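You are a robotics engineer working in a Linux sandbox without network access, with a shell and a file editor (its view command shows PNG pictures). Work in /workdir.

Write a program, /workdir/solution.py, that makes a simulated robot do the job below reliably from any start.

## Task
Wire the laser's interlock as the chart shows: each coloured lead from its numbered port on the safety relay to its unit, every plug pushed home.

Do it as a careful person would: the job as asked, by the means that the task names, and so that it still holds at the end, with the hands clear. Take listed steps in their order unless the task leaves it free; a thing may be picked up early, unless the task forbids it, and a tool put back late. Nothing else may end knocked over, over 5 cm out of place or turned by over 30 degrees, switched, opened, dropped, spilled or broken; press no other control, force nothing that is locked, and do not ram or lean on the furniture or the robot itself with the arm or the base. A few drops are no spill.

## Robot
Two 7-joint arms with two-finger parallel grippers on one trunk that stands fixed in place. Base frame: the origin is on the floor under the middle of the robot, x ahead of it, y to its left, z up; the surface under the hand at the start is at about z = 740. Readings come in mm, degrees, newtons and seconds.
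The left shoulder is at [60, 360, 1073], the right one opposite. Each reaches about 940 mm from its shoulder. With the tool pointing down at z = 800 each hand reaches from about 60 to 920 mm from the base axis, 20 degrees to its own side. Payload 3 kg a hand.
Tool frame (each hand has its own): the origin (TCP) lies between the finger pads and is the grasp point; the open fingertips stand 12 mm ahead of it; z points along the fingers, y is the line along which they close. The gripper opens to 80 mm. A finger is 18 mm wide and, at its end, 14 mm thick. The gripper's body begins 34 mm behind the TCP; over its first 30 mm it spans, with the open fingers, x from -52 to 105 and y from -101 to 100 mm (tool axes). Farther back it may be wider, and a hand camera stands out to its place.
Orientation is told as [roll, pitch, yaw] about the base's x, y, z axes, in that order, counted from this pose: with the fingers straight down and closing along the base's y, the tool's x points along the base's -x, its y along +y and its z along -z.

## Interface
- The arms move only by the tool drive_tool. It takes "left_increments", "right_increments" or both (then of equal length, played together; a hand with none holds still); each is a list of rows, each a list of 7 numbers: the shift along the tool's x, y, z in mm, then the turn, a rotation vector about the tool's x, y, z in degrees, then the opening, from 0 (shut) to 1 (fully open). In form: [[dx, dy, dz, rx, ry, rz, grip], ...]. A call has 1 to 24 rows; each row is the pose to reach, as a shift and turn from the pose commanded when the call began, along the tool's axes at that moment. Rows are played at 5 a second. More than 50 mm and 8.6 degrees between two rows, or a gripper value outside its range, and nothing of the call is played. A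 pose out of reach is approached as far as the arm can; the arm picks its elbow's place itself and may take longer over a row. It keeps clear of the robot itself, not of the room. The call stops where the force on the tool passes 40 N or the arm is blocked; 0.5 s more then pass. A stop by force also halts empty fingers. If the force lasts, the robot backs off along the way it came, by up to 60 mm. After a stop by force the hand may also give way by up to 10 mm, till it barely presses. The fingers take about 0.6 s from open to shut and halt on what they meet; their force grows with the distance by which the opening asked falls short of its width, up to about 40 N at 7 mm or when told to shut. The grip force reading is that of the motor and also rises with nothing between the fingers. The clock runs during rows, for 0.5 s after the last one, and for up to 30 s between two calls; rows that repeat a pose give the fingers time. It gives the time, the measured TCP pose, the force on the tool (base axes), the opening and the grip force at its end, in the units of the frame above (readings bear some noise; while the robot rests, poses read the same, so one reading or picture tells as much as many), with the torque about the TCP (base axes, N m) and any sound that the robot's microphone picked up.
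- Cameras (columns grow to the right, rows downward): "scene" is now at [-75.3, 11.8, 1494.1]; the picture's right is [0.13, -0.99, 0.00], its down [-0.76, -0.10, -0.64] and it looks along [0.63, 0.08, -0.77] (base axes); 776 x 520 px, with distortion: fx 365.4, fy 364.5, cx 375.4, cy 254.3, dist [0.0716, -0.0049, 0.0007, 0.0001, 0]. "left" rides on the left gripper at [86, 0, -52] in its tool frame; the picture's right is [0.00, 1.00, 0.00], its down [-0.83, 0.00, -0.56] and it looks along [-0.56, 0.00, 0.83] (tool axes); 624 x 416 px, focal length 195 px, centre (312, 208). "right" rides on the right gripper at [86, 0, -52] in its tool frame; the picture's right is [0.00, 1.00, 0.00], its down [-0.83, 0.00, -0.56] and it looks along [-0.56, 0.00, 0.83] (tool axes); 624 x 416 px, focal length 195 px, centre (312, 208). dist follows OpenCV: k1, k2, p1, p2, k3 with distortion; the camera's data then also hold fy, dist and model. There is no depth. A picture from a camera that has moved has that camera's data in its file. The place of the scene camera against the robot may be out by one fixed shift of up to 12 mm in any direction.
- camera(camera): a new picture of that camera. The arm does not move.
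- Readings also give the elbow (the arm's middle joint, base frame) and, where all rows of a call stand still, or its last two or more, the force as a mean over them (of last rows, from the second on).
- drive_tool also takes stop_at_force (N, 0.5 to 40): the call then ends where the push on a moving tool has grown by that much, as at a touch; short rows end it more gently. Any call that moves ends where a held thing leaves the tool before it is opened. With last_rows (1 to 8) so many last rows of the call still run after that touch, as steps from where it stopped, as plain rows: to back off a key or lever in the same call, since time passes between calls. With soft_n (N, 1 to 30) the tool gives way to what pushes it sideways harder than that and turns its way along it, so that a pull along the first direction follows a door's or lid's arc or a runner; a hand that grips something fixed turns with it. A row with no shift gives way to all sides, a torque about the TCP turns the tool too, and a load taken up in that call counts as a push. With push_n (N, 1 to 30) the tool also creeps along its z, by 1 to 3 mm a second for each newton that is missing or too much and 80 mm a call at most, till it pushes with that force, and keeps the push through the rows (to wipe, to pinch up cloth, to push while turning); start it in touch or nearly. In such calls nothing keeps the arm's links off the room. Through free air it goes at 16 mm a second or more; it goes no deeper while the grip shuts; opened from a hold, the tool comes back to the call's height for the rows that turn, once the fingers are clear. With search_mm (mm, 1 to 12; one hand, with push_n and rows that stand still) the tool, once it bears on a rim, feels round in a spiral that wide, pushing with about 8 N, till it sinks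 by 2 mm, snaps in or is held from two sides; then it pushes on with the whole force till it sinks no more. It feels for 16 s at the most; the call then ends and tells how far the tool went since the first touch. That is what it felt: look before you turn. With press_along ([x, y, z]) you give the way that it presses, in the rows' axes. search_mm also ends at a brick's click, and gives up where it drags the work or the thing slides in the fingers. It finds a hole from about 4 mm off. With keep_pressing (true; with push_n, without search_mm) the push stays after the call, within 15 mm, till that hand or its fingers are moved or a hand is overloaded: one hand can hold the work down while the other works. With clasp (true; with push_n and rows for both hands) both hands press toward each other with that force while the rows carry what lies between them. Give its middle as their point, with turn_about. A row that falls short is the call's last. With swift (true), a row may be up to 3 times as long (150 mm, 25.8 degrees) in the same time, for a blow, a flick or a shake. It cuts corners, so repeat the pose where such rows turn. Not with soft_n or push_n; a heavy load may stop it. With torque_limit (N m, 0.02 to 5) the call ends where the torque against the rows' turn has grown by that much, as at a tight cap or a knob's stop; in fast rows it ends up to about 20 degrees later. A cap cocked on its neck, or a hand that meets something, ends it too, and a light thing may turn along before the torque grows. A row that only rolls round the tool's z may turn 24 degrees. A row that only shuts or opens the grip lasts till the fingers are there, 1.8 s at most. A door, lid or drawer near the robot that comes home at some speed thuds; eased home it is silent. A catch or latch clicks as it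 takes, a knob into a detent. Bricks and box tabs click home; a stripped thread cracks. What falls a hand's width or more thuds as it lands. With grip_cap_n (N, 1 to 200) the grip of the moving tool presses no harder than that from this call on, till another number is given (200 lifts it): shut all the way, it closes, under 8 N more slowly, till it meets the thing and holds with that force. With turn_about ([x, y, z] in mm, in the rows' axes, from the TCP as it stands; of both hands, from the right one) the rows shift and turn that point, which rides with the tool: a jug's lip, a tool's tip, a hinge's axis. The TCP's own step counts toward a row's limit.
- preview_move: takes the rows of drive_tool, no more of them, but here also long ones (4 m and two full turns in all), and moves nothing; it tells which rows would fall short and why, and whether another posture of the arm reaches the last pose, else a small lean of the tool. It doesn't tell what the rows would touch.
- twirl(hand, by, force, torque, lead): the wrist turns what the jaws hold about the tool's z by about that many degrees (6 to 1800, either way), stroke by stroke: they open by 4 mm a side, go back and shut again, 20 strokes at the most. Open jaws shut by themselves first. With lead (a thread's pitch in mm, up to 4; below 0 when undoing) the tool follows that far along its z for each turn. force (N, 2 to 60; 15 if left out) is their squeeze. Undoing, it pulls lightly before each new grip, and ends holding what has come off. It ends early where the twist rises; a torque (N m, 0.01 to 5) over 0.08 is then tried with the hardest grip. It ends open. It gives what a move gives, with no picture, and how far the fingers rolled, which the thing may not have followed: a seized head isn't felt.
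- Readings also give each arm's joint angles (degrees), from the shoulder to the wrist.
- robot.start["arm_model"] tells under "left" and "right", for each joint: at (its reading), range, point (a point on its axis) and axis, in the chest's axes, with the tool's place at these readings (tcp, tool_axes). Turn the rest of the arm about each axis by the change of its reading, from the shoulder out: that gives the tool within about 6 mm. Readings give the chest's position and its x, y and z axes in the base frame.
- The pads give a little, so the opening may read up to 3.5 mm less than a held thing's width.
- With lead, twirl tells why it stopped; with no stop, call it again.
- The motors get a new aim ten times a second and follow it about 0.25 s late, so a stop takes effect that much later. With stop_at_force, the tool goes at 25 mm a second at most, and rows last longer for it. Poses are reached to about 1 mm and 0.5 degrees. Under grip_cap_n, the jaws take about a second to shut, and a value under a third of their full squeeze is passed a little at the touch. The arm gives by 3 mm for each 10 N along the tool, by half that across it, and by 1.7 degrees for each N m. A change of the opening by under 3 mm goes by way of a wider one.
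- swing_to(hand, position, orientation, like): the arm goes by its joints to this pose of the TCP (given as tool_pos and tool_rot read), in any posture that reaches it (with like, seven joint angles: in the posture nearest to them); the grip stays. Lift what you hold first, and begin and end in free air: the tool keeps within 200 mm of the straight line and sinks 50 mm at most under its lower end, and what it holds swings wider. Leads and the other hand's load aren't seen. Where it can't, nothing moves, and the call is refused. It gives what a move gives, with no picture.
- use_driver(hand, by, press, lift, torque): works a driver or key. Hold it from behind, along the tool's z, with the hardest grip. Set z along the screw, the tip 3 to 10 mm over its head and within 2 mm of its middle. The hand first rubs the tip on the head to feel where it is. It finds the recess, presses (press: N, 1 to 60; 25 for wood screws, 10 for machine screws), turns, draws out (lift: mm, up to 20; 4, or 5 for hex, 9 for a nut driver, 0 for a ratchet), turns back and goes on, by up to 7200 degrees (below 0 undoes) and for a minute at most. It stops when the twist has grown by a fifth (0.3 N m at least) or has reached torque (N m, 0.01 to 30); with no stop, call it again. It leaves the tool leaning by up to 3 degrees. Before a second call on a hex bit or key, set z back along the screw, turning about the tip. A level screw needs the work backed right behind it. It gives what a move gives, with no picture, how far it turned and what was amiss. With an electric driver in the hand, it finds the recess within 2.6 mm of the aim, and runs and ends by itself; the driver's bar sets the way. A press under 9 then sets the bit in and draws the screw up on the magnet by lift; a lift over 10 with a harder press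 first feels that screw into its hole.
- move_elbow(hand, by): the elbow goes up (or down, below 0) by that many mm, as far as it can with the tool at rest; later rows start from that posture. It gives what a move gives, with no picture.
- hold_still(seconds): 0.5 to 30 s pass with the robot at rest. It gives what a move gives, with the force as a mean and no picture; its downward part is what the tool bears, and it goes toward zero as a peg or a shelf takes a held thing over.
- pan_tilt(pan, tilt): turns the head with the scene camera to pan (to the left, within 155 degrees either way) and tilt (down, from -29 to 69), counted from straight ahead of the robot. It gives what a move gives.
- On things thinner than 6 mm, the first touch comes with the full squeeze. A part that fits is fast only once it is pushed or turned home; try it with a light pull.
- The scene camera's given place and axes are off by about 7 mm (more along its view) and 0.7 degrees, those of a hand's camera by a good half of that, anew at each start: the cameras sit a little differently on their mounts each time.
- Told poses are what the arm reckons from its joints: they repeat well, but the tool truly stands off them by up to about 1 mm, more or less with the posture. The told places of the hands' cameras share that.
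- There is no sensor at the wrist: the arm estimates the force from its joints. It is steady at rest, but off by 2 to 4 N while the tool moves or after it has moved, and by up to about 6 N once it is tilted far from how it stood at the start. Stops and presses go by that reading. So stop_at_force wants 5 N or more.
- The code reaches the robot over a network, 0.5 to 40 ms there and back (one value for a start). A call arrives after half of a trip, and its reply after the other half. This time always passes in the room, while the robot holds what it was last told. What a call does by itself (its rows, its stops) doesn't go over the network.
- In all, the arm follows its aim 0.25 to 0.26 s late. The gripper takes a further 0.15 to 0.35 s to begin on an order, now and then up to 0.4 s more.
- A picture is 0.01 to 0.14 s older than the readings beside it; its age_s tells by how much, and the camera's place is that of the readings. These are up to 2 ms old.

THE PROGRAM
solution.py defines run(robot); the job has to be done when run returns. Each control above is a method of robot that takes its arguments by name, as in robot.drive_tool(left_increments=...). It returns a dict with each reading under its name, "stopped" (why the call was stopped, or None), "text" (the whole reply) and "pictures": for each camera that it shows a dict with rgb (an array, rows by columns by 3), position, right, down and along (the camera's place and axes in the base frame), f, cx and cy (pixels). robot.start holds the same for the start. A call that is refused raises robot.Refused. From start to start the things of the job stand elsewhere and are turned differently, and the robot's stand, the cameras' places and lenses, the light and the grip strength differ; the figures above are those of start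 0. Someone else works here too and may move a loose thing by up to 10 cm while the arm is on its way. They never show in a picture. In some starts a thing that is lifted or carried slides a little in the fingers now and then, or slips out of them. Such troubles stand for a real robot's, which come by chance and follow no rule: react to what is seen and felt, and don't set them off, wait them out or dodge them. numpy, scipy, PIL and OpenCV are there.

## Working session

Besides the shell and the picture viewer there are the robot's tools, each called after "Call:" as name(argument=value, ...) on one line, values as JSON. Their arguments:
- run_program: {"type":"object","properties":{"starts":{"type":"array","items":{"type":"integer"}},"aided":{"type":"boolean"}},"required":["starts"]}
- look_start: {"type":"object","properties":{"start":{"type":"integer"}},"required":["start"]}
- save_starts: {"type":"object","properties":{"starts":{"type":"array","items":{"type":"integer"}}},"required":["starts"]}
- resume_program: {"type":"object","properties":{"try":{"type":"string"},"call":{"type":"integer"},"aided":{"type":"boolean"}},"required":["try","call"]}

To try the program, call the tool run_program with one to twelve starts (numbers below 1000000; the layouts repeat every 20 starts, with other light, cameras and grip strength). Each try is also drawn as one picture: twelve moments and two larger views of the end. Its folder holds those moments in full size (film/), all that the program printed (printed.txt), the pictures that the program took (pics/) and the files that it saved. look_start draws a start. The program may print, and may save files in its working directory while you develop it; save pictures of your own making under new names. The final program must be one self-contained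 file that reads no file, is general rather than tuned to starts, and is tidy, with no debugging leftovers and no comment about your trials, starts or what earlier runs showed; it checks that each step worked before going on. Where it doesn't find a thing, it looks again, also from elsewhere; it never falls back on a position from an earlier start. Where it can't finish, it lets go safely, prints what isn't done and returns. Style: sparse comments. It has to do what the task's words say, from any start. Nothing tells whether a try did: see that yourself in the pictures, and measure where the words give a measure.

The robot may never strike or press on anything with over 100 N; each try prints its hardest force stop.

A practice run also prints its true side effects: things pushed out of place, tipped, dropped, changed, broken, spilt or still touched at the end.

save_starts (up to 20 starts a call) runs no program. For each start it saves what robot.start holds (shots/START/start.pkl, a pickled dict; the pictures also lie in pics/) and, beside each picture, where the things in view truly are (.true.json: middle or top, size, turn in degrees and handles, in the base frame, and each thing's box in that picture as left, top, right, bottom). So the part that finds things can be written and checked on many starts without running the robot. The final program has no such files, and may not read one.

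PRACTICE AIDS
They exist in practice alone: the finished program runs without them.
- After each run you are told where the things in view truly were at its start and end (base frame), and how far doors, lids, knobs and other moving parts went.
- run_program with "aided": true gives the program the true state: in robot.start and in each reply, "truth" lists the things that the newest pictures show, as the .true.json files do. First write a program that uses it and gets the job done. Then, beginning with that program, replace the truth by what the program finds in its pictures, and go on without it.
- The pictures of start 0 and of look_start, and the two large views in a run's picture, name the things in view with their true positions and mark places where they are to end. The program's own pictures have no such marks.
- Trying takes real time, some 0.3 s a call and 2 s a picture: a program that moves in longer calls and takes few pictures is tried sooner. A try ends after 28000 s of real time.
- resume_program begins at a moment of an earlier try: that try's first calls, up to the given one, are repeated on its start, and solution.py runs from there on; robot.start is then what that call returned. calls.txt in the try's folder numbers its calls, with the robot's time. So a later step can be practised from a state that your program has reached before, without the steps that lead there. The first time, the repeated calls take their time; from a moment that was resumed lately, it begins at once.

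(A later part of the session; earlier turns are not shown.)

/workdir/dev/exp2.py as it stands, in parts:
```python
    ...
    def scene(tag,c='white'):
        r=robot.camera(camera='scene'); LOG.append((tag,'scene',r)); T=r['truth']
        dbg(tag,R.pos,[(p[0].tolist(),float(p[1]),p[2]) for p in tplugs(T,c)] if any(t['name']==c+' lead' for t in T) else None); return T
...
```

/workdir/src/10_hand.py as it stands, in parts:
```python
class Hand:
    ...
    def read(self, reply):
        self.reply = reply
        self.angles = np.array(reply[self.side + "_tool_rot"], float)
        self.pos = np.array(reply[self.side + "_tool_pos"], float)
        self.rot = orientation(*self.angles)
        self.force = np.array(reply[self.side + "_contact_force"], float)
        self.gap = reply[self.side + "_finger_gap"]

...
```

```bash
cd /workdir && ls -la . src dev runs && cat src/00_head.py src/10_hand.py src/20_panel.py
```

```text
.:
total 52
drwxr-xr-x  9 agent agent  4096 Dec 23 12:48 .
drwxr-xr-x 22 root  root   4096 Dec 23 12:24 ..
drwxr-xr-x  2 agent agent  4096 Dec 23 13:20 dev
drwxr-xr-x  2 agent agent  4096 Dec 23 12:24 pics
drwxr-xr-x 19 agent agent  4096 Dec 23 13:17 runs
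drwxr-xr-x 22 agent agent  4096 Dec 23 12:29 shots
-rw-r--r--  1 agent agent 13717 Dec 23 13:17 solution.py
drwxr-xr-x  2 agent agent  4096 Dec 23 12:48 src
drwxr-xr-x  3 agent agent  4096 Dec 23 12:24 start0
drwxr-xr-x  2 agent agent  4096 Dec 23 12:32 tmp

dev:
total 56
drwxr-xr-x 2 agent agent 4096 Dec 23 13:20 .
drwxr-xr-x 9 agent agent 4096 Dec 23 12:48 ..
-rw-r--r-- 1 agent agent 1565 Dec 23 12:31 base0.py
-rw-r--r-- 1 agent agent 1046 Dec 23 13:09 common.py
-rw-r--r-- 1 agent agent  771 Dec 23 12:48 dbg.py
-rw-r--r-- 1 agent agent 3640 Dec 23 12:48 exp1.py
-rw-r--r-- 1 agent agent 2264 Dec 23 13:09 exp2.py
-rw-r--r-- 1 agent agent  857 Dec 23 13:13 exp3.py
-rw-r--r-- 1 agent agent 1485 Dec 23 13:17 exp4.py
-rw-r--r-- 1 agent agent  850 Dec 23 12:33 geo.py
-rw-r--r-- 1 agent agent  735 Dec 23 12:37 mont.py
-rw-r--r-- 1 agent agent 2236 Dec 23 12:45 t_ba.py
-rw-r--r-- 1 agent agent 2171 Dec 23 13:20 t_ik.py
-rw-r--r-- 1 agent agent 2306 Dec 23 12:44 t_ring.py

runs:
total 76
drwxr-xr-x 19 agent agent 4096 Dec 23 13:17 .
drwxr-xr-x  9 agent agent 4096 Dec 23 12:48 ..
drwxr-xr-x  4 agent agent 4096 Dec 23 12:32 002_start0
drwxr-xr-x  4 agent agent 4096 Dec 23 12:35 003_start0
drwxr-xr-x  4 agent agent 4096 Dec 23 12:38 004_start0
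drwxr-xr-x  4 agent agent 4096 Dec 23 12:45 005_start0
drwxr-xr-x  4 agent agent 4096 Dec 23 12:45 005_start1
drwxr-xr-x  4 agent agent 4096 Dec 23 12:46 005_start10
drwxr-xr-x  4 agent agent 4096 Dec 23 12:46 005_start16
drwxr-xr-x  4 agent agent 4096 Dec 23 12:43 005_start19
drwxr-xr-x  4 agent agent 4096 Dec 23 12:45 005_start4
drwxr-xr-x  4 agent agent 4096 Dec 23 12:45 005_start5
drwxr-xr-x  4 agent agent 4096 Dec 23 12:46 005_start7
drwxr-xr-x  4 agent agent 4096 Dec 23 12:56 006_start0
drwxr-xr-x  4 agent agent 4096 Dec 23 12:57 006_start16
drwxr-xr-x  4 agent agent 4096 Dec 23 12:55 006_start5
drwxr-xr-x  4 agent agent 4096 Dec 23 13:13 007_start0
drwxr-xr-x  3 agent agent 4096 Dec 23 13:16 008_start0
drwxr-xr-x  4 agent agent 4096 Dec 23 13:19 009_start0

src:
total 24
drwxr-xr-x 2 agent agent 4096 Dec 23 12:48 .
drwxr-xr-x 9 agent agent 4096 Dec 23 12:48 ..
-rw-r--r-- 1 agent agent 2447 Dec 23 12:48 00_head.py
-rw-r--r-- 1 agent agent 2835 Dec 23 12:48 10_hand.py
-rw-r--r-- 1 agent agent 5133 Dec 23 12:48 20_panel.py
"""Wires the laser's interlock: reads the chart, finds sockets and plugs, seats each plug."""
import itertools

import cv2
import numpy as np
from PIL import Image, ImageDraw, ImageFont
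from scipy import ndimage
from scipy.optimize import least_squares, linear_sum_assignment
from scipy.spatial.transform import Rotation

COLOURS = ("red", "orange", "green", "blue", "white")
UNITS = ("STOP", "KEY", "DOOR", "BEACON", "SHUTTER")
BENCH = 740.0
SOCKET_HEIGHT = 40.0
PORT_PITCH = 37.0
UP = np.array([0.0, 0.0, 1.0])
TOOL_DOWN = np.diag([-1.0, 1.0, -1.0])


class Trouble(Exception):
    pass


def orientation(roll, pitch, yaw):
    return Rotation.from_euler("xyz", [roll, pitch, yaw], degrees=True).as_matrix() @ TOOL_DOWN


def heading(yaw, rise=0.0):
    yaw, rise = np.radians([yaw, rise])
    return np.array([np.cos(yaw) * np.cos(rise), np.sin(yaw) * np.cos(rise), np.sin(rise)])


def wrap(angle):
    return (angle + 180.0) % 360.0 - 180.0


def grid(origin, across, down, columns, rows):
    return (np.asarray(origin, float) + np.arange(columns)[None, :, None] * np.asarray(across, float)
            + np.arange(rows)[:, None, None] * np.asarray(down, float))


class View:
    """A hand camera's picture; `mount` corrects its told place (mm) and axes (degrees)."""

    def __init__(self, picture, mount):
        self.rgb = picture["rgb"].astype(np.float32)
        self.grey = self.rgb.mean(2)
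        self.f = picture["f"]
        self.centre = np.array([picture["cx"], picture["cy"]]) - 0.5
        self.told_place = np.array(picture["position"], float)
        u, _, vt = np.linalg.svd([picture["right"], picture["down"], picture["along"]])
        self.told_axes = u @ vt
        self.correct(mount)

    def correct(self, mount):
        self.place = self.told_place + mount[:3] @ self.told_axes
        self.axes = Rotation.from_rotvec(mount[3:], degrees=True).as_matrix() @ self.told_axes

    def project(self, points):
        seen = (points - self.place) @ self.axes.T
        return self.centre + self.f * seen[..., :2] / np.maximum(seen[..., 2:], 1e-3)

    def sample(self, image, points):
        uv = np.clip(self.project(points), -9999, 9999).astype(np.float32)
        return cv2.remap(image, uv[..., 0], uv[..., 1], cv2.INTER_LINEAR)

    def rays(self):
        v, u = np.indices(self.grey.shape)
        return np.dstack([(u - self.centre[0]) / self.f, (v - self.centre[1]) / self.f, np.ones(u.shape)]) @ self.axes


class Hand:
    def __init__(self, robot, side):
        self.robot, self.side = robot, side
        self.sign = 1 if side == "left" else -1
        model = robot.start["arm_model"][side]
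        self.shoulder = np.array(robot.start["chest position"]) + model["point"][0]
        self.mount = np.zeros(6)
        self.opening = 80.0
        self.read(robot.start)

    def read(self, reply):
        self.reply = reply
        self.angles = np.array(reply[self.side + "_tool_rot"], float)
        self.pos = np.array(reply[self.side + "_tool_pos"], float)
        self.rot = orientation(*self.angles)
        self.force = np.array(reply[self.side + "_contact_force"], float)
        self.gap = reply[self.side + "_finger_gap"]

    def drive(self, poses, **options):
        """Plays the poses and returns why they were stopped, or None."""
        for first in range(0, len(poses), 24):
            rows = [[*((pos - self.pos) @ self.rot), *Rotation.from_matrix(self.rot.T @ rot).as_rotvec(degrees=True),
                     self.opening / 80.0] for pos, rot in poses[first:first + 24]]
            self.read(self.robot.drive_tool(**{self.side + "_increments": np.array(rows).tolist()}, **options))
            if self.reply["stopped"]:
                return self.reply["stopped"]
        return None

    def follow(self, stations, step=40.0, rest=0, **options):
        """Goes through stations (place, roll-pitch-yaw) in straight lines."""
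        poses, pos, angles = [], self.pos, self.angles
        for goal, turn in stations:
            goal, turn = np.asarray(goal, float), np.asarray(turn, float)
            count = int(max(np.linalg.norm(goal - pos) / step, np.linalg.norm(turn - angles) / 7.0)) + 1
            for share in np.arange(1, count + 1) / count:
                poses.append((pos + share * (goal - pos), orientation(*(angles + share * (turn - angles)))))
            pos, angles = goal, turn
        return self.drive(poses + poses[-1:] * rest, **options)

    def move(self, pos, angles=None, **options):
        return self.follow([(pos, self.angles if angles is None else angles)], **options)

    def set_fingers(self, opening):
        self.opening = opening
        return self.drive([(self.pos, self.rot)] * 4)

    def look(self):
        return View(self.robot.camera(camera=self.side)["pictures"][self.side], self.mount)

    def stretch(self, pos, angles):
        """How far the wrist would be from the shoulder."""
        axis = orientation(*angles)[:, 2]
        line = pos - 207.0 * axis - self.shoulder
        along = line @ axis
        return np.hypot(along, np.linalg.norm(line - along * axis) - 88.0)

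    def park(self):
        self.follow([([*self.pos[:2], max(self.pos[2], 1000.0)], self.angles),
                     ([400.0, self.sign * 600.0, 1050.0], (0, 0, 0))], step=48.0)


def yellow(rgb):
    hue, saturation, value = cv2.split(cv2.cvtColor(rgb.astype(np.uint8), cv2.COLOR_RGB2HSV))
    return (hue >= 20) & (hue <= 34) & (saturation > 120) & (value > 50)


def locate_relay(picture):
    """Rough middle of the relay's front edge, from the scene camera."""
    v, u = np.nonzero(ndimage.binary_opening(yellow(picture["rgb"]), np.ones((4, 4))))
    if len(u) < 300:
        return None
    matrix = np.array([[picture["f"], 0, picture["cx"]], [0, picture.get("fy", picture["f"]), picture["cy"]], [0, 0, 1]])
    pixels = np.stack([u, v], 1).astype(np.float32)[:, None] + 0.5
    flat = cv2.undistortPoints(pixels, matrix, np.array(picture.get("dist", np.zeros(5)), float))[:, 0]
    rays = np.c_[flat, np.ones(len(flat))] @ np.array([picture["right"], picture["down"], picture["along"]])
    x, y, _ = (picture["position"] + rays * (BENCH - picture["position"][2]) / rays[:, 2:]).T
    front = np.percentile(x[x > 0], 2)
    y = y[abs(x - front - 10) < 25]
    middle = max(np.arange(-700, 700, 4), key=lambda c: np.sum(abs(y - c) < 100))
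    return np.array([front, np.mean(np.percentile(y[abs(y - middle) < 115], [2, 98]))])


def ring_match(image, step):
    """Correlation with a socket's pale ring and dark hole; `step` is the image's mm a pixel."""
    half = int(9.5 / step)
    radius = np.hypot(*np.mgrid[-half - 6:half + 7, -half - 6:half + 7]) * step
    ring = np.clip((radius - 4.3) / step + 0.5, 0, 1) * np.clip((9.2 - radius) / step + 0.5, 0, 1)
    ring = ndimage.gaussian_filter(ring, 0.9 / step)[6:-6, 6:-6]
    inside = radius[6:-6, 6:-6] < 10.5
    ring = (ring - ring[inside].mean()) * inside
    image = image.astype(float)
    dot, total, squares = (cv2.filter2D(a, -1, b.astype(float))[half:-half, half:-half]
                           for a, b in ((image, ring), (image, inside), (image ** 2, inside)))
    return dot / np.linalg.norm(ring) / np.sqrt(squares - total ** 2 / inside.sum() + 4.0 * inside.sum())


def find_rings(view, relay):
    """The sockets in a view, left to right, and the index of port 1 among them."""
    xs = relay[0] + np.arange(-80.0, 60.0)
    left = relay[1] + 500
    score = np.array([ring_match(view.sample(view.grey, grid([x, left + 9, BENCH + SOCKET_HEIGHT + 9], [0, -1, 0], -UP,
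                                                             1018, 19)), 1.0)[0] for x in xs])
    wide = ndimage.maximum_filter(score, (5, 5))
    ports = sum(np.roll(wide, -int(k * PORT_PITCH), 1) for k in range(5)) / 5
    row, first = np.unravel_index(ports.argmax(), ports.shape)
    if ports[row, first] < 0.7:
        return None
    peaks = np.argwhere((score == ndimage.maximum_filter(score, (21, 25))) & (score > 0.65))
    peaks = sorted((p for p in peaks if abs(p[0] - row) < 9), key=lambda p: p[1])
    index = int(np.argmin([abs(p[1] - first) for p in peaks]))
    return np.array([[xs[i], left - j, BENCH + SOCKET_HEIGHT] for i, j in peaks]), index


def ring_pixel(view, socket, reach):
    step, span = 0.5, int(reach / 0.5)
    half = (19 + span) * step
    points = grid(socket + [0, -half, half], [0, step, 0], -step * UP, 39 + 2 * span, 39 + 2 * span)
    uv = view.project(points)
    if uv.min() < 0 or (uv > np.array(view.grey.shape[::-1]) - 1).any():
        return None
    score = ring_match(view.sample(view.grey, points), step)
    i, j = np.unravel_index(score.argmax(), score.shape)
    if score[i, j] < 0.78 or min(i, j) == 0 or max(i, j) == 2 * span:
        return None
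    down, across = ((a - c) / (2 * (a - 2 * b + c)) for a, b, c in (score[i - 1:i + 2, j], score[i, j - 1:j + 2]))
    return view.project(socket + step * np.array([0, j + across - span, span - i - down]))


def adjust(views, sockets):
    """Fits both cameras' mounts and the row of sockets to views (hand index, view) together."""
    count, middle = len(sockets), sockets[:, 1].mean()

    def row(p):
        y = p[15:15 + count]
        return np.c_[p[12] + p[13] * (y - middle) / 1000, y, np.full(count, p[14])]

    def misfit(p):
        shifts = p[15 + count:].reshape(-1, 3)
        parts = [p[:12] / np.tile([3, 3, 3, 0.35, 0.35, 0.35], 2), shifts.ravel() / 0.4]
        for (hand, view), (which, pixels), shift in zip(views, sightings, shifts):
            view.correct(p[6 * hand:6 * hand + 6])
            parts.append((view.project(row(p)[which] + shift) - pixels).ravel() / 0.3)
        return np.concatenate(parts)

    p = np.r_[np.zeros(12), sockets[:, 0].mean(), 0, sockets[0, 2], sockets[:, 1], np.zeros(3 * len(views))]
    for reach in (14, 8, 4):
        sightings = []
        for hand, view in views:
            view.correct(p[6 * hand:6 * hand + 6])
            found = {k: ring_pixel(view, s, reach) for k, s in enumerate(row(p)) if np.linalg.norm(s - view.place) < 420}
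            found = {k: uv for k, uv in found.items() if uv is not None}
            sightings.append((list(found), np.reshape(list(found.values()), (-1, 2))))
        p = least_squares(misfit, p, loss="cauchy").x
    misfit(p)
    seen = np.bincount([k for which, _ in sightings for k in which], minlength=count)
    return p[:12].reshape(2, 6), row(p), seen
```

```bash
cd /workdir && cat dev/dbg.py dev/common.py dev/exp4.py dev/mont.py dev/geo.py dev/t_ik.py; nproc; free -g
```

```text
import pickle as _pk
LOG=[]
_f=open('dbg.txt','w')
def dbg(*a):
    np.set_printoptions(precision=1,suppress=True,linewidth=200)
    print(*a,file=_f,flush=True)
_look=Hand.look
def _look2(self,tag=''):
    r=self.robot.camera(camera=self.side); r['mount']=self.mount.copy(); r['hand']=(self.pos.copy(),self.angles.copy(),self.gap)
    LOG.append((tag,self.side,r)); self.truth=r.get('truth')
    return View(r['pictures'][self.side],self.mount)
Hand.look=_look2
def save(): _pk.dump(LOG,open('log.pkl','wb'))
def extra(r): return [l[:110] for l in r['text'].split('\n') if not l.startswith(('left_','right_','chest','head','time_s','left joints','right joints'))]
def say(A,tag): dbg(tag,A.side,A.reply['time_s'],A.pos,A.angles,'F',A.force,'gap',A.gap,extra(A.reply))
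def survey(robot,H):
    for h in H: h.park()
    relay=locate_relay(robot.camera(camera='scene')['pictures']['scene'])
    views=[]
    R=H[1]; R.move([relay[0]-90,relay[1]-50,1000],(0,-25,0)); v=R.look('chart'); views.append((1,v))
    S,i=find_rings(v,relay); xf,yc=S[i+2][:2]; dbg(len(S),i)
    for k in (1,0):
        A=H[k]; y=yc+(110 if k==0 else -170)
        A.move([xf-150,y,1000],(0,0,0))
        for dx,dy,z,o in [(-110,0,920,(0,0,0)),(-80,-70,860,(0,-25,35)),(-80,70,860,(0,-25,-35)),(-70,0,870,(0,-45,0))]:
            A.move([xf+dx,y+dy,z],o); views.append((k,A.look('cal')))
        A.move([xf-150,y,1000],(0,0,0)); A.park()
    m,S,seen=adjust(views,S); dbg(m,S[[0,4,9]],seen)
    H[0].mount,H[1].mount=m
    return dict(zip(['STOP','KEY',1,2,3,4,5,'DOOR','BEACON','SHUTTER'],S))
def tplugs(truth,c):
    lead=[t for t in truth if t['name']==c+' lead'][0]; out=[]
    for t in truth:
        if t['name']==c+' plug':
            p=np.array(t['centre']); a=t['yaw']+90
            out.append((p,wrap(a),t['tilt']))
    return out
def run(robot):
  try:
    H=[Hand(robot,'left'),Hand(robot,'right')]; L,R=H
    xf,y3=646.,144.
    def j(tag,A=R): dbg(tag,A.reply['time_s'],A.pos.round(),A.angles.round(),np.round(A.reply[A.side+'_joint angles']).astype(int),np.round(A.reply[A.side+'_elbow']).astype(int),extra(A.reply))
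    for h in H: h.park(); j('park',h)
    T=(0,-25,0)
    def seq():
        for p in ([588,-165,836],[588,-165,790],[540,-200,950],[540,-200,1050],[540,-200,1150],[560,-420,1150],[560,-380,1000],[560,-270,850],[600,-215,800],[560,-300,850],[566,0,850],[566,144,850]):
            R.move(p,T); j('seq')
    seq()
    r=robot.move_elbow(hand='right',by=300); R.read(r); j('elbow')
    try:
        R.read(robot.swing_to(hand='right',position=[566,0,900],orientation=[0,-25,0],like=[40,15,0,120,0,90,40])); j('swing')
    except robot.Refused as e: dbg(e)
    for p in ([540,0,1150],[540,200,1150],[540,200,850],[600,144,850]):
        R.move(p,T); j('seq2')
    dbg(robot.preview_move(right_increments=[[-300,0,0,0,0,0,1],[-300,0,200,0,0,0,1]]))
    R.opening=15
    for a in (0,15,30,45,60,90,-30,-60,-90):
        x0=xf-60-min(abs(a),70); R.follow([([x0-20,y3,850],(0,-25,a)),([x0-10,y3,768],(0,-25,a)),([x0,y3,768],(0,-25,a))])
        if np.linalg.norm(R.pos-[x0,y3,768])>5: j('short'); continue
        R.move([xf,y3,768],step=3,stop_at_force=8); dbg('probe',a,round(xf-R.pos[0],1),np.round(R.reply['right_joint angles']).astype(int)); R.move([x0-20,y3,800])
    R.park()
  finally: save()
import pickle,cv2,numpy as np,sys
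L=pickle.load(open(sys.argv[1]+'/log.pkl','rb'))
idx=[int(x) for x in sys.argv[2].split(',')] if len(sys.argv)>2 and sys.argv[2]!='all' else range(len(L))
nc=int(sys.argv[3]) if len(sys.argv)>3 else 3
sc=float(sys.argv[4]) if len(sys.argv)>4 else 1
ims=[]
for i in idx:
    t,c,r=L[i]; im=r['pictures'][c]['rgb'] if 'pictures' in r else r['rgb']
    im=cv2.resize(im,(624,416)) if c=='scene' else im[::-1,::-1].copy()
    im=cv2.resize(im,None,fx=sc,fy=sc,interpolation=cv2.INTER_AREA)
    cv2.putText(im,f'{i} {t}',(3,14),0,0.5,(255,0,255),1); ims.append(im)
while len(ims)%nc: ims.append(ims[0]*0)
cv2.imwrite('tmp/a.png',np.vstack([np.hstack(ims[i:i+nc]) for i in range(0,len(ims),nc)])[:,:,::-1])
import numpy as np, cv2, pickle
def axes(p): return np.array([p['right'],p['down'],p['along']],float)
def ray(p,u,v):
    d=np.array([(u-p['cx'])/p['f'],(v-p['cy'])/p['f'],1.])@axes(p); return d/np.linalg.norm(d)
def proj(p,X):
    c=(np.asarray(X,float)-p['position'])@axes(p).T
    return np.stack([p['cx']+p['f']*c[...,0]/c[...,2],p['cy']+p['f']*c[...,1]/c[...,2]],-1)
def tri(obs):
    A=np.zeros((3,3));b=np.zeros(3)
    for p,u,v in obs:
        d=ray(p,u,v);M=np.eye(3)-np.outer(d,d);A+=M;b+=M@p['position']
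    X=np.linalg.solve(A,b);return X,[np.round(proj(p,X)-[u,v],1) for p,u,v in obs]
def rect(p,o,a,b,na,nb):
    g=np.asarray(o,float)+np.arange(na)[None,:,None]*np.asarray(a,float)+np.arange(nb)[:,None,None]*np.asarray(b,float)
    uv=proj(p,g).astype(np.float32)-0.5
    return cv2.remap(p['rgb'],uv[...,0],uv[...,1],cv2.INTER_CUBIC)
import pickle,numpy as np,time
exec(open('src/00_head.py').read())
st=pickle.load(open('shots/0/start.pkl','rb')); m=st['arm_model']['right']; chest=np.array(st['chest position'])
P=np.array(m['point'])+chest; A=np.array(m['axis']); A/=np.linalg.norm(A,axis=1)[:,None]; at=np.array(m['at']); T0=np.array(m['tcp'])+chest; R0=np.array(m['tool_axes']).T
def fk(q):
    Rs=Rotation.from_rotvec(A*np.radians(q-at)[:,None]).as_matrix()
    R=np.eye(3);t=np.zeros(3);ax=[];pt=[]
    for i in range(7):
        ax.append(R@A[i]);pt.append(R@P[i]+t)
        t=R@(P[i]-Rs[i]@P[i])+t;R=R@Rs[i]
    p=R@T0+t;ax=np.array(ax);pt=np.array(pt)
    return p,R@R0,np.vstack([np.cross(ax,p-pt).T/1000,ax.T]),pt[3]
def track(q,p1,R1,W,lam,k=0,qn=None):
    p0,Ra,_,_=fk(q);n=int(np.linalg.norm(p1-p0)/20)+1;rv=Rotation.from_matrix(R1@Ra.T).as_rotvec()
    for s in np.arange(1,n+1)/n:
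      for it in range(3):
        p,R,J,_=fk(q);e=np.r_[(p0+s*(p1-p0)-p)/1000,Rotation.from_matrix(Rotation.from_rotvec(rv*s).as_matrix()@Ra@R.T).as_rotvec()]
        Jp=(W[:,None]*J.T)@np.linalg.inv((J*W)@J.T+lam*np.eye(6))
        q=q+np.degrees(Jp@e)
        if k: q=q+k*(np.eye(7)-Jp@J)@(qn-q)
    return q
log=[([400,-599,1050],[5,-28,-38,144,-19,60,-20]),([588,-165,836],[47,26,-26,138,-13,-4,38]),([588,-165,790],[44,34,-24,136,-12,-11,39]),([540,-200,950],[78,-3,-63,148,-42,13,54]),([540,-200,1050],[74,-23,-54,143,-48,36,54]),([540,-200,1150],[73,-32,-46,135,-44,52,50]),([560,-420,1150],[61,-47,-58,135,-50,55,28]),([560,-380,1000],[70,-33,-76,146,-63,30,42]),([560,-270,850],[124,-31,-122,138,-98,23,85]),([600,-215,800],[138,-45,-128,127,-103,31,90]),([560,-300,850],[121,-30,-124,139,-99,20,83]),([566,0,850],[157,-54,-115,118,-94,54,96]),
None,([567,0,900],[7,24,29,121,-60,29,83]),([540,0,1150],[0,-4,39,118,-17,48,49]),([540,200,1150],[23,31,42,76,-44,71,71]),([540,200,850],[29,48,29,89,-62,45,91]),([600,144,850],[21,48,30,91,-63,41,86])]
np.set_printoptions(precision=0,suppress=True)
for a,b in zip(log,log[1:]):
    if a is None or b is None: continue
    q=track(np.array(a[1],float),np.array(b[0],float),orientation(0,-25,0),np.ones(7),1e-5)
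    print(b[0],np.array(b[1]),q,q-b[1])
2
               total        used        free      shared  buff/cache   available
Mem:               3           0           3           0           0           3
Swap:              0           0           0
```

```bash
cd /workdir && cat dev/exp1.py dev/exp2.py; python3 - <<'E'
import pickle,json
st=pickle.load(open('shots/0/start.pkl','rb'))
print(st.keys())
print(st['arm_model'])
import glob
print(glob.glob('shots/0/*'),glob.glob('shots/0/pics/*'))
print(open(glob.glob('shots/0/pics/*scene.true.json')[0]).read()[:6000])
E
```

```text
def survey(robot,H):
    for h in H: h.park()
    relay=locate_relay(robot.camera(camera='scene')['pictures']['scene'])
    views=[]
    R=H[1]; R.move([relay[0]-90,relay[1]-50,1000],(0,-25,0)); v=R.look('chart'); views.append((1,v))
    S,i=find_rings(v,relay); xf,yc=S[i+2][:2]; dbg(len(S),i)
    for k in (1,0):
        A=H[k]; y=yc+(110 if k==0 else -170)
        A.move([xf-150,y,1000],(0,0,0))
        for dx,dy,z,o in [(-110,0,920,(0,0,0)),(-80,-70,860,(0,-25,35)),(-80,70,860,(0,-25,-35)),(-70,0,870,(0,-45,0))]:
            A.move([xf+dx,y+dy,z],o); views.append((k,A.look('cal')))
        A.move([xf-150,y,1000],(0,0,0)); A.park()
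    m,S,seen=adjust(views,S); dbg(m,S[[0,4,9]],seen)
    H[0].mount,H[1].mount=m
    return dict(zip(['STOP','KEY',1,2,3,4,5,'DOOR','BEACON','SHUTTER'],S))
def tplugs(truth,c):
    lead=[t for t in truth if t['name']==c+' lead'][0]; out=[]
    for t in truth:
        if t['name']==c+' plug':
            p=np.array(t['centre']); a=t['yaw']+90
            out.append((p,wrap(a),t['tilt']))
    return out
def run(robot):
  try:
    H=[Hand(robot,'left'),Hand(robot,'right')]
    S=survey(robot,H); xf=S[3][0]
    def scene(tag):
        r=robot.camera(camera='scene'); LOG.append((tag,'scene',r)); return r['truth']
    for c,port,unit in [('green',1,'DOOR'),('red',2,'STOP'),('orange',3,'BEACON'),('white',4,'KEY'),('blue',5,'SHUTTER')]:
        todo=[port,unit]
        for n in range(2):
            T=scene(c); P=[p for p in tplugs(T,c) if not (p[0][2]>772 and p[0][0]>xf-22)]
            dbg(c,n,[(p[0]-[xf,S[3][1],0],p[1],p[2]) for p in P])
            if n==0:
                P.sort(key=lambda p:-p[0][1]); todo.sort(key=lambda k:-S[k][1])
                i=0 if S[todo[0]][1]+S[todo[1]][1]>P[0][0][1]+P[1][0][1] else 1
                if c=='white': i=0; todo=todo[::-1]
                if c=='orange': i=1; todo=todo[::-1]
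                p=P[i]; k=todo.pop(i)
            else:
                if len(P)!=1: break
                p=P[0]; k=todo[0]
            s=S[k]; a=p[1]
            need=lambda a: 36*np.cos(np.radians(a))+101*abs(np.sin(np.radians(a)))
            g=p[0]-5*heading(a)
            opts=[b for b in a+np.arange(-35,36,5) if need(b)<xf-g[0]] if -420<g[1]-S[3][1]<400 else [a]
            if not opts or abs(a)>100: dbg('ungraspable'); break
            b=min(opts,key=lambda b:abs(b-a)); g[2]=p[0][2]+9
            A=min(H,key=lambda h:max(h.stretch(g,(0,-25,b)),h.stretch(s+[-21,0,9],(0,-25,0))))
            dbg('stretch',A.stretch(g,(0,-25,b)),A.stretch(s+[-21,0,9],(0,-25,0)))
            A.opening=80; A.move([xf-150,g[1],890],(0,12,0)); A.look(c)
            A.opening=28+abs(a-b)/2
            A.follow([(g+[0,0,80],(0,-25,b)),(g+[0,0,20],(0,-25,b))]); A.move(g,step=8,rest=1); A.set_fingers(0); say(A,'grip')
            if 12<A.gap<16:
                pre=s+[-42,0,9]
                A.follow([(g+[0,0,20],(0,-25,b)),([min(g[0],xf-130),g[1],830],(0,-25,b)),([xf-130,s[1],830],(0,-25,0)),(pre+[0,0,25],(0,-25,0)),(pre,(0,-25,0))],step=25); say(A,'carried')
                A.move(pre,(0,-25,0),rest=1); A.look('pre')
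                A.move(s+[-15,0,9],(0,-25,0),step=2,stop_at_force=8); dbg('touch',A.pos-s,extra(A.reply))
                if 'snap' not in A.reply['text']:
                    A.drive([(A.pos,A.rot)]*4,push_n=15,search_mm=4,press_along=A.rot[0].tolist()); dbg('search',A.pos-s,extra(A.reply))
            A.set_fingers(25); A.move(A.pos+[-10,0,70]); A.opening=80; A.move([xf-150,A.pos[1],890],(0,12,0)); A.look('after'); A.park()
    scene('end')
    A=H[1]; A.move([xf-200,S[3][1]-30,1000],(0,15,0)); A.look('end'); A.park()
  finally: save()
def run(robot):
  try:
    H=[Hand(robot,'left'),Hand(robot,'right')]; L,R=H
    for h in H: h.park()
    xf,y3=646.,144.
    def scene(tag,c='white'):
        r=robot.camera(camera='scene'); LOG.append((tag,'scene',r)); T=r['truth']
        dbg(tag,R.pos,[(p[0].tolist(),float(p[1]),p[2]) for p in tplugs(T,c)] if any(t['name']==c+' lead' for t in T) else None); return T
    def grab(A,p,a):
        g=np.array(p)-5*heading(a); g[2]=756; A.opening=28
        A.follow([(g+[0,0,80],(0,-25,a)),(g+[0,0,20],(0,-25,a))]); A.move(g,step=8,rest=1); A.set_fingers(0); say(A,'grip'); return g
    g=grab(R,[593,-165,747.],-3)
    L.move([480,250,1000],(0,-40,-80))
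    for z in (850,950,1050,1100,1150):
        R.move([540,-200,z],(0,-25,0),step=30,rest=2); r=robot.camera(camera='left'); LOG.append(('hang','left',r))
        dbg(z,R.pos,R.force,[(t['centre'],t['yaw'],t['tilt']) for t in r['truth'] if t['name']=='white plug'])
    R.look('own')
    R.move([560,-420,1150],step=30,rest=2)
    for z,y,x in ((1090,-420,560),(1050,-410,560),(1000,-380,560),(930,-330,560),(850,-270,560),(820,-215,590)):
        R.move([x,y,z],step=20); r=robot.camera(camera='left'); LOG.append(('lay','left',r))
        dbg('lay',R.pos,[(t['centre'],t['yaw'],t['tilt']) for t in r['truth'] if t['name']=='white plug'])
    L.park()
    s=np.array([646,-215.1,780.])
    R.move(s+[-42,0,9],(0,-25,0)); R.move(s+[-36,0,9],(0,-25,0),rest=2)
    def step(dx,base):
        row=list(np.array([dx,0,0])@base)+[0,0,0,0]
        R.read(robot.drive_tool(right_increments=[row,row,row]))
    base=R.rot.copy()
    for k in range(22):
        step(1,base); dbg('in',k,R.pos-s,R.force,extra(R.reply))
        if R.force[0]<-30: break
    scene('home')
    for k in range(16):
        step(-1,base); dbg('out',k,R.pos-s,R.force,extra(R.reply))
    R.follow([(s+[-60,0,20],(0,-25,0)),([560,-300,757],(0,-25,0))]); R.set_fingers(28); R.move([560,-300,850]); scene('down')
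    R.opening=15
    for a in (0,15,30,45,60,90,-30,-60,-90):
        x0=xf-60-min(abs(a),70); R.follow([([x0-20,y3,850],(0,-25,a)),([x0-10,y3,766],(0,-25,a)),([x0,y3,766],(0,-25,a))])
        R.move([xf,y3,766],step=3,stop_at_force=8); dbg('probe',a,xf-R.pos[0],R.force); R.move([x0-20,y3,790])
    R.park()
  finally: save()
dict_keys(['stopped', 'text', 'time_s', 'left_tool_pos', 'left_tool_rot', 'left_contact_force', 'left_wrist_torque', 'left_finger_gap', 'left_grasp_force', 'left_joint angles', 'left_elbow', 'right_tool_pos', 'right_tool_rot', 'right_contact_force', 'right_wrist_torque', 'right_finger_gap', 'right_grasp_force', 'right_joint angles', 'right_elbow', 'chest position', 'chest axes', 'head pan, tilt', 'pictures', 'arm_model'])
{'left': {'at': [1.7, -20.74, 1.63, 135.97, 0.64, 64.75, 2.96], 'range': [[-164.0, 164.0], [-99.0, 99.0], [-164.0, 164.0], [6.0, 174.0], [-164.0, 164.0], [-33.0, 179.0], [-209.0, 119.0]], 'point': [[60.0, 360.0, 0.0], [60.0, 360.0, 0.0], [-51.9, 363.3, 295.5], [25.2, 358.7, 324.7], [407.1, 338.1, 235.6], [407.1, 338.1, 235.6], [495.0, 333.5, 128.6]], 'axis': [[0.0, 0.0, -1.0], [0.0297, 0.9996, 0.0], [0.354, -0.0105, -0.9352], [0.0562, 0.9984, 0.01], [-0.9033, 0.0466, 0.4264], [0.0515, 0.9987, 0.0], [-0.0002, 0.0, 1.0]], 'slides': [False, False, False, False, False, False, False], 'tcp': [495.0, 333.5, 28.6], 'tool_axes': [[-1.0, -0.0001, -0.0001], [-0.0001, 1.0, 0.0], [0.0002, 0.0, -1.0]]}, 'right': {'at': [31.54, -15.13, 9.16, 134.43, 2.74, 60.52, 39.06], 'range': [[-164.0, 164.0], [-99.0, 99.0], [-164.0, 164.0], [6.0, 174.0], [-164.0, 164.0], [-33.0, 179.0], [-209.0, 119.0]], 'point': [[60.0, -360.0, 0.0], [60.0, -360.0, 0.0], [-10.3, -403.1, 305.1], [49.9, -350.8, 326.3], [338.5, -111.6, 209.2], [338.5, -111.6, 209.2], [406.9, -56.1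, 102.3]], 'axis': [[0.0, 0.0, 1.0], [-0.5231, 0.8523, 0.0], [-0.2224, -0.1365, 0.9654], [-0.6475, 0.761, -0.0416], [0.6762, 0.5485, -0.4918], [-0.6299, 0.7767, 0.0001], [0.0002, 0.0003, -1.0]], 'slides': [False, False, False, False, False, False, False], 'tcp': [406.9, -56.1, 2.3], 'tool_axes': [[-1.0, 0.0004, -0.0002], [0.0004, 1.0, 0.0003], [0.0002, 0.0003, -1.0]]}}
['shots/0/start.pkl', 'shots/0/pics'] ['shots/0/pics/000_scene.png', 'shots/0/pics/000_left.json', 'shots/0/pics/000_left.png', 'shots/0/pics/000_scene.json', 'shots/0/pics/000_scene.true.json', 'shots/0/pics/000_right.true.json', 'shots/0/pics/000_right.png', 'shots/0/pics/000_left.true.json', 'shots/0/pics/000_right.json']
{"time_s": 0.0, "things": [{"name": "green lead", "centre": [382.0, -32.0, 743.0], "corners": [[331.0, -73.0, 741.0], [459.0, -104.0, 747.0], [476.0, 15.0, 747.0], [356.0, 25.0, 742.0]], "top_z": 747.0, "box": [392, 270, 452, 331]}, {"name": "green plug", "centre": [502.0, 11.0, 747.0], "size": [15.0, 14.0, 57.0], "yaw": -98.0, "tilt": 90, "foot_top_z": [740.0, 754.0], "box": [402, 253, 410, 271]}, {"name": "green plug", "centre": [485.0, -107.0, 747.0], "size": [15.0, 14.0, 57.0], "yaw": -98.0, "tilt": 90, "foot_top_z": [740.0, 754.0], "box": [449, 262, 457, 281]}, {"name": "red lead", "centre": [435.0, 242.0, 743.0], "corners": [[377.0, 270.0, 742.0], [395.0, 197.0, 742.0], [535.0, 209.0, 747.0], [502.0, 324.0, 747.0]], "top_z": 747.0, "box": [286, 245, 337, 298]}, {"name": "red plug", "centre": [527.0, 331.0, 747.0], "size": [15.0, 14.0, 57.0], "yaw": -74.0, "tilt": 90, "foot_top_z": [740.0, 754.0], "box": [284, 234, 290, 251]}, {"name": "red plug", "centre": [561.0, 216.0, 747.0], "size": [15.0, 14.0, 57.0], "yaw": -74.0, "tilt": 90, "foot_top_z": [740.0, 754.0], "box": [329, 230,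 336, 246]}, {"name": "orange lead", "centre": [372.0, 377.0, 742.0], "corners": [[315.0, 346.0, 739.0], [435.0, 293.0, 748.0], [474.0, 406.0, 747.0], [340.0, 435.0, 741.0]], "top_z": 748.0, "box": [221, 256, 292, 315]}, {"name": "orange plug", "centre": [499.0, 397.0, 747.0], "size": [15.0, 14.0, 57.0], "yaw": -109.0, "tilt": 90, "foot_top_z": [740.0, 754.0], "box": [251, 241, 267, 257]}, {"name": "orange plug", "centre": [460.0, 284.0, 747.0], "size": [15.0, 14.0, 57.0], "yaw": -109.0, "tilt": 89, "foot_top_z": [740.0, 755.0], "box": [290, 256, 305, 273]}, {"name": "white lead", "centre": [476.0, -218.0, 743.0], "corners": [[429.0, -263.0, 742.0], [559.0, -283.0, 747.0], [566.0, -163.0, 747.0], [429.0, -178.0, 742.0]], "top_z": 747.0, "box": [471, 250, 526, 303]}, {"name": "white plug", "centre": [593.0, -165.0, 747.0], "size": [15.0, 14.0, 57.0], "yaw": -93.0, "tilt": 90, "foot_top_z": [740.0, 754.0], "box": [471, 234, 478, 250]}, {"name": "white plug", "centre": [586.0, -285.0, 747.0], "size": [15.0, 14.0, 57.0], "yaw": -93.0, "tilt": 90, "foot_top_z": [740.0, 754.0], "box": [518, 239, 526, 257]}, {"name": "blue lead", "centre": [471.0, 79.0, 743.0], "corners": [[411.0, 113.0, 742.0], [424.0, 40.0, 742.0], [562.0, 21.0, 747.0], [553.0, 140.0, 747.0]], "top_z": 747.0, "box": [354, 242, 405, 293]}, {"name": "blue plug", "centre": [580.0, 142.0, 747.0], "size": [15.0, 14.0, 57.0], "yaw": -86.0, "tilt": 90, "foot_top_z": [740.0, 754.0], "box": [357, 227, 363, 243]}, {"name": "blue plug", "centre": [589.0, 23.0, 747.0], "size": [15.0, 14.0, 57.0], "yaw": -86.0, "tilt": 90, "foot_top_z": [740.0, 754.0], "box": [402, 228, 407, 245]}]}
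```

```bash
cd /workdir && python3 - <<'E'
import pickle,cv2,numpy as np
ims=[]
for s in range(20):
    st=pickle.load(open(f'shots/{s}/start.pkl','rb'))
    im=st['pictures']['scene']['rgb'][60:400,60:720]
    im=cv2.resize(im,None,fx=0.75,fy=0.75,interpolation=cv2.INTER_AREA).copy()
    cv2.putText(im,str(s),(3,14),0,0.5,(255,0,255),1); ims.append(im)
cv2.imwrite('tmp/a.png',np.vstack([np.hstack(ims[i:i+4]) for i in range(0,20,4)])[:,:,::-1])
E
```

```text
(no output)
```

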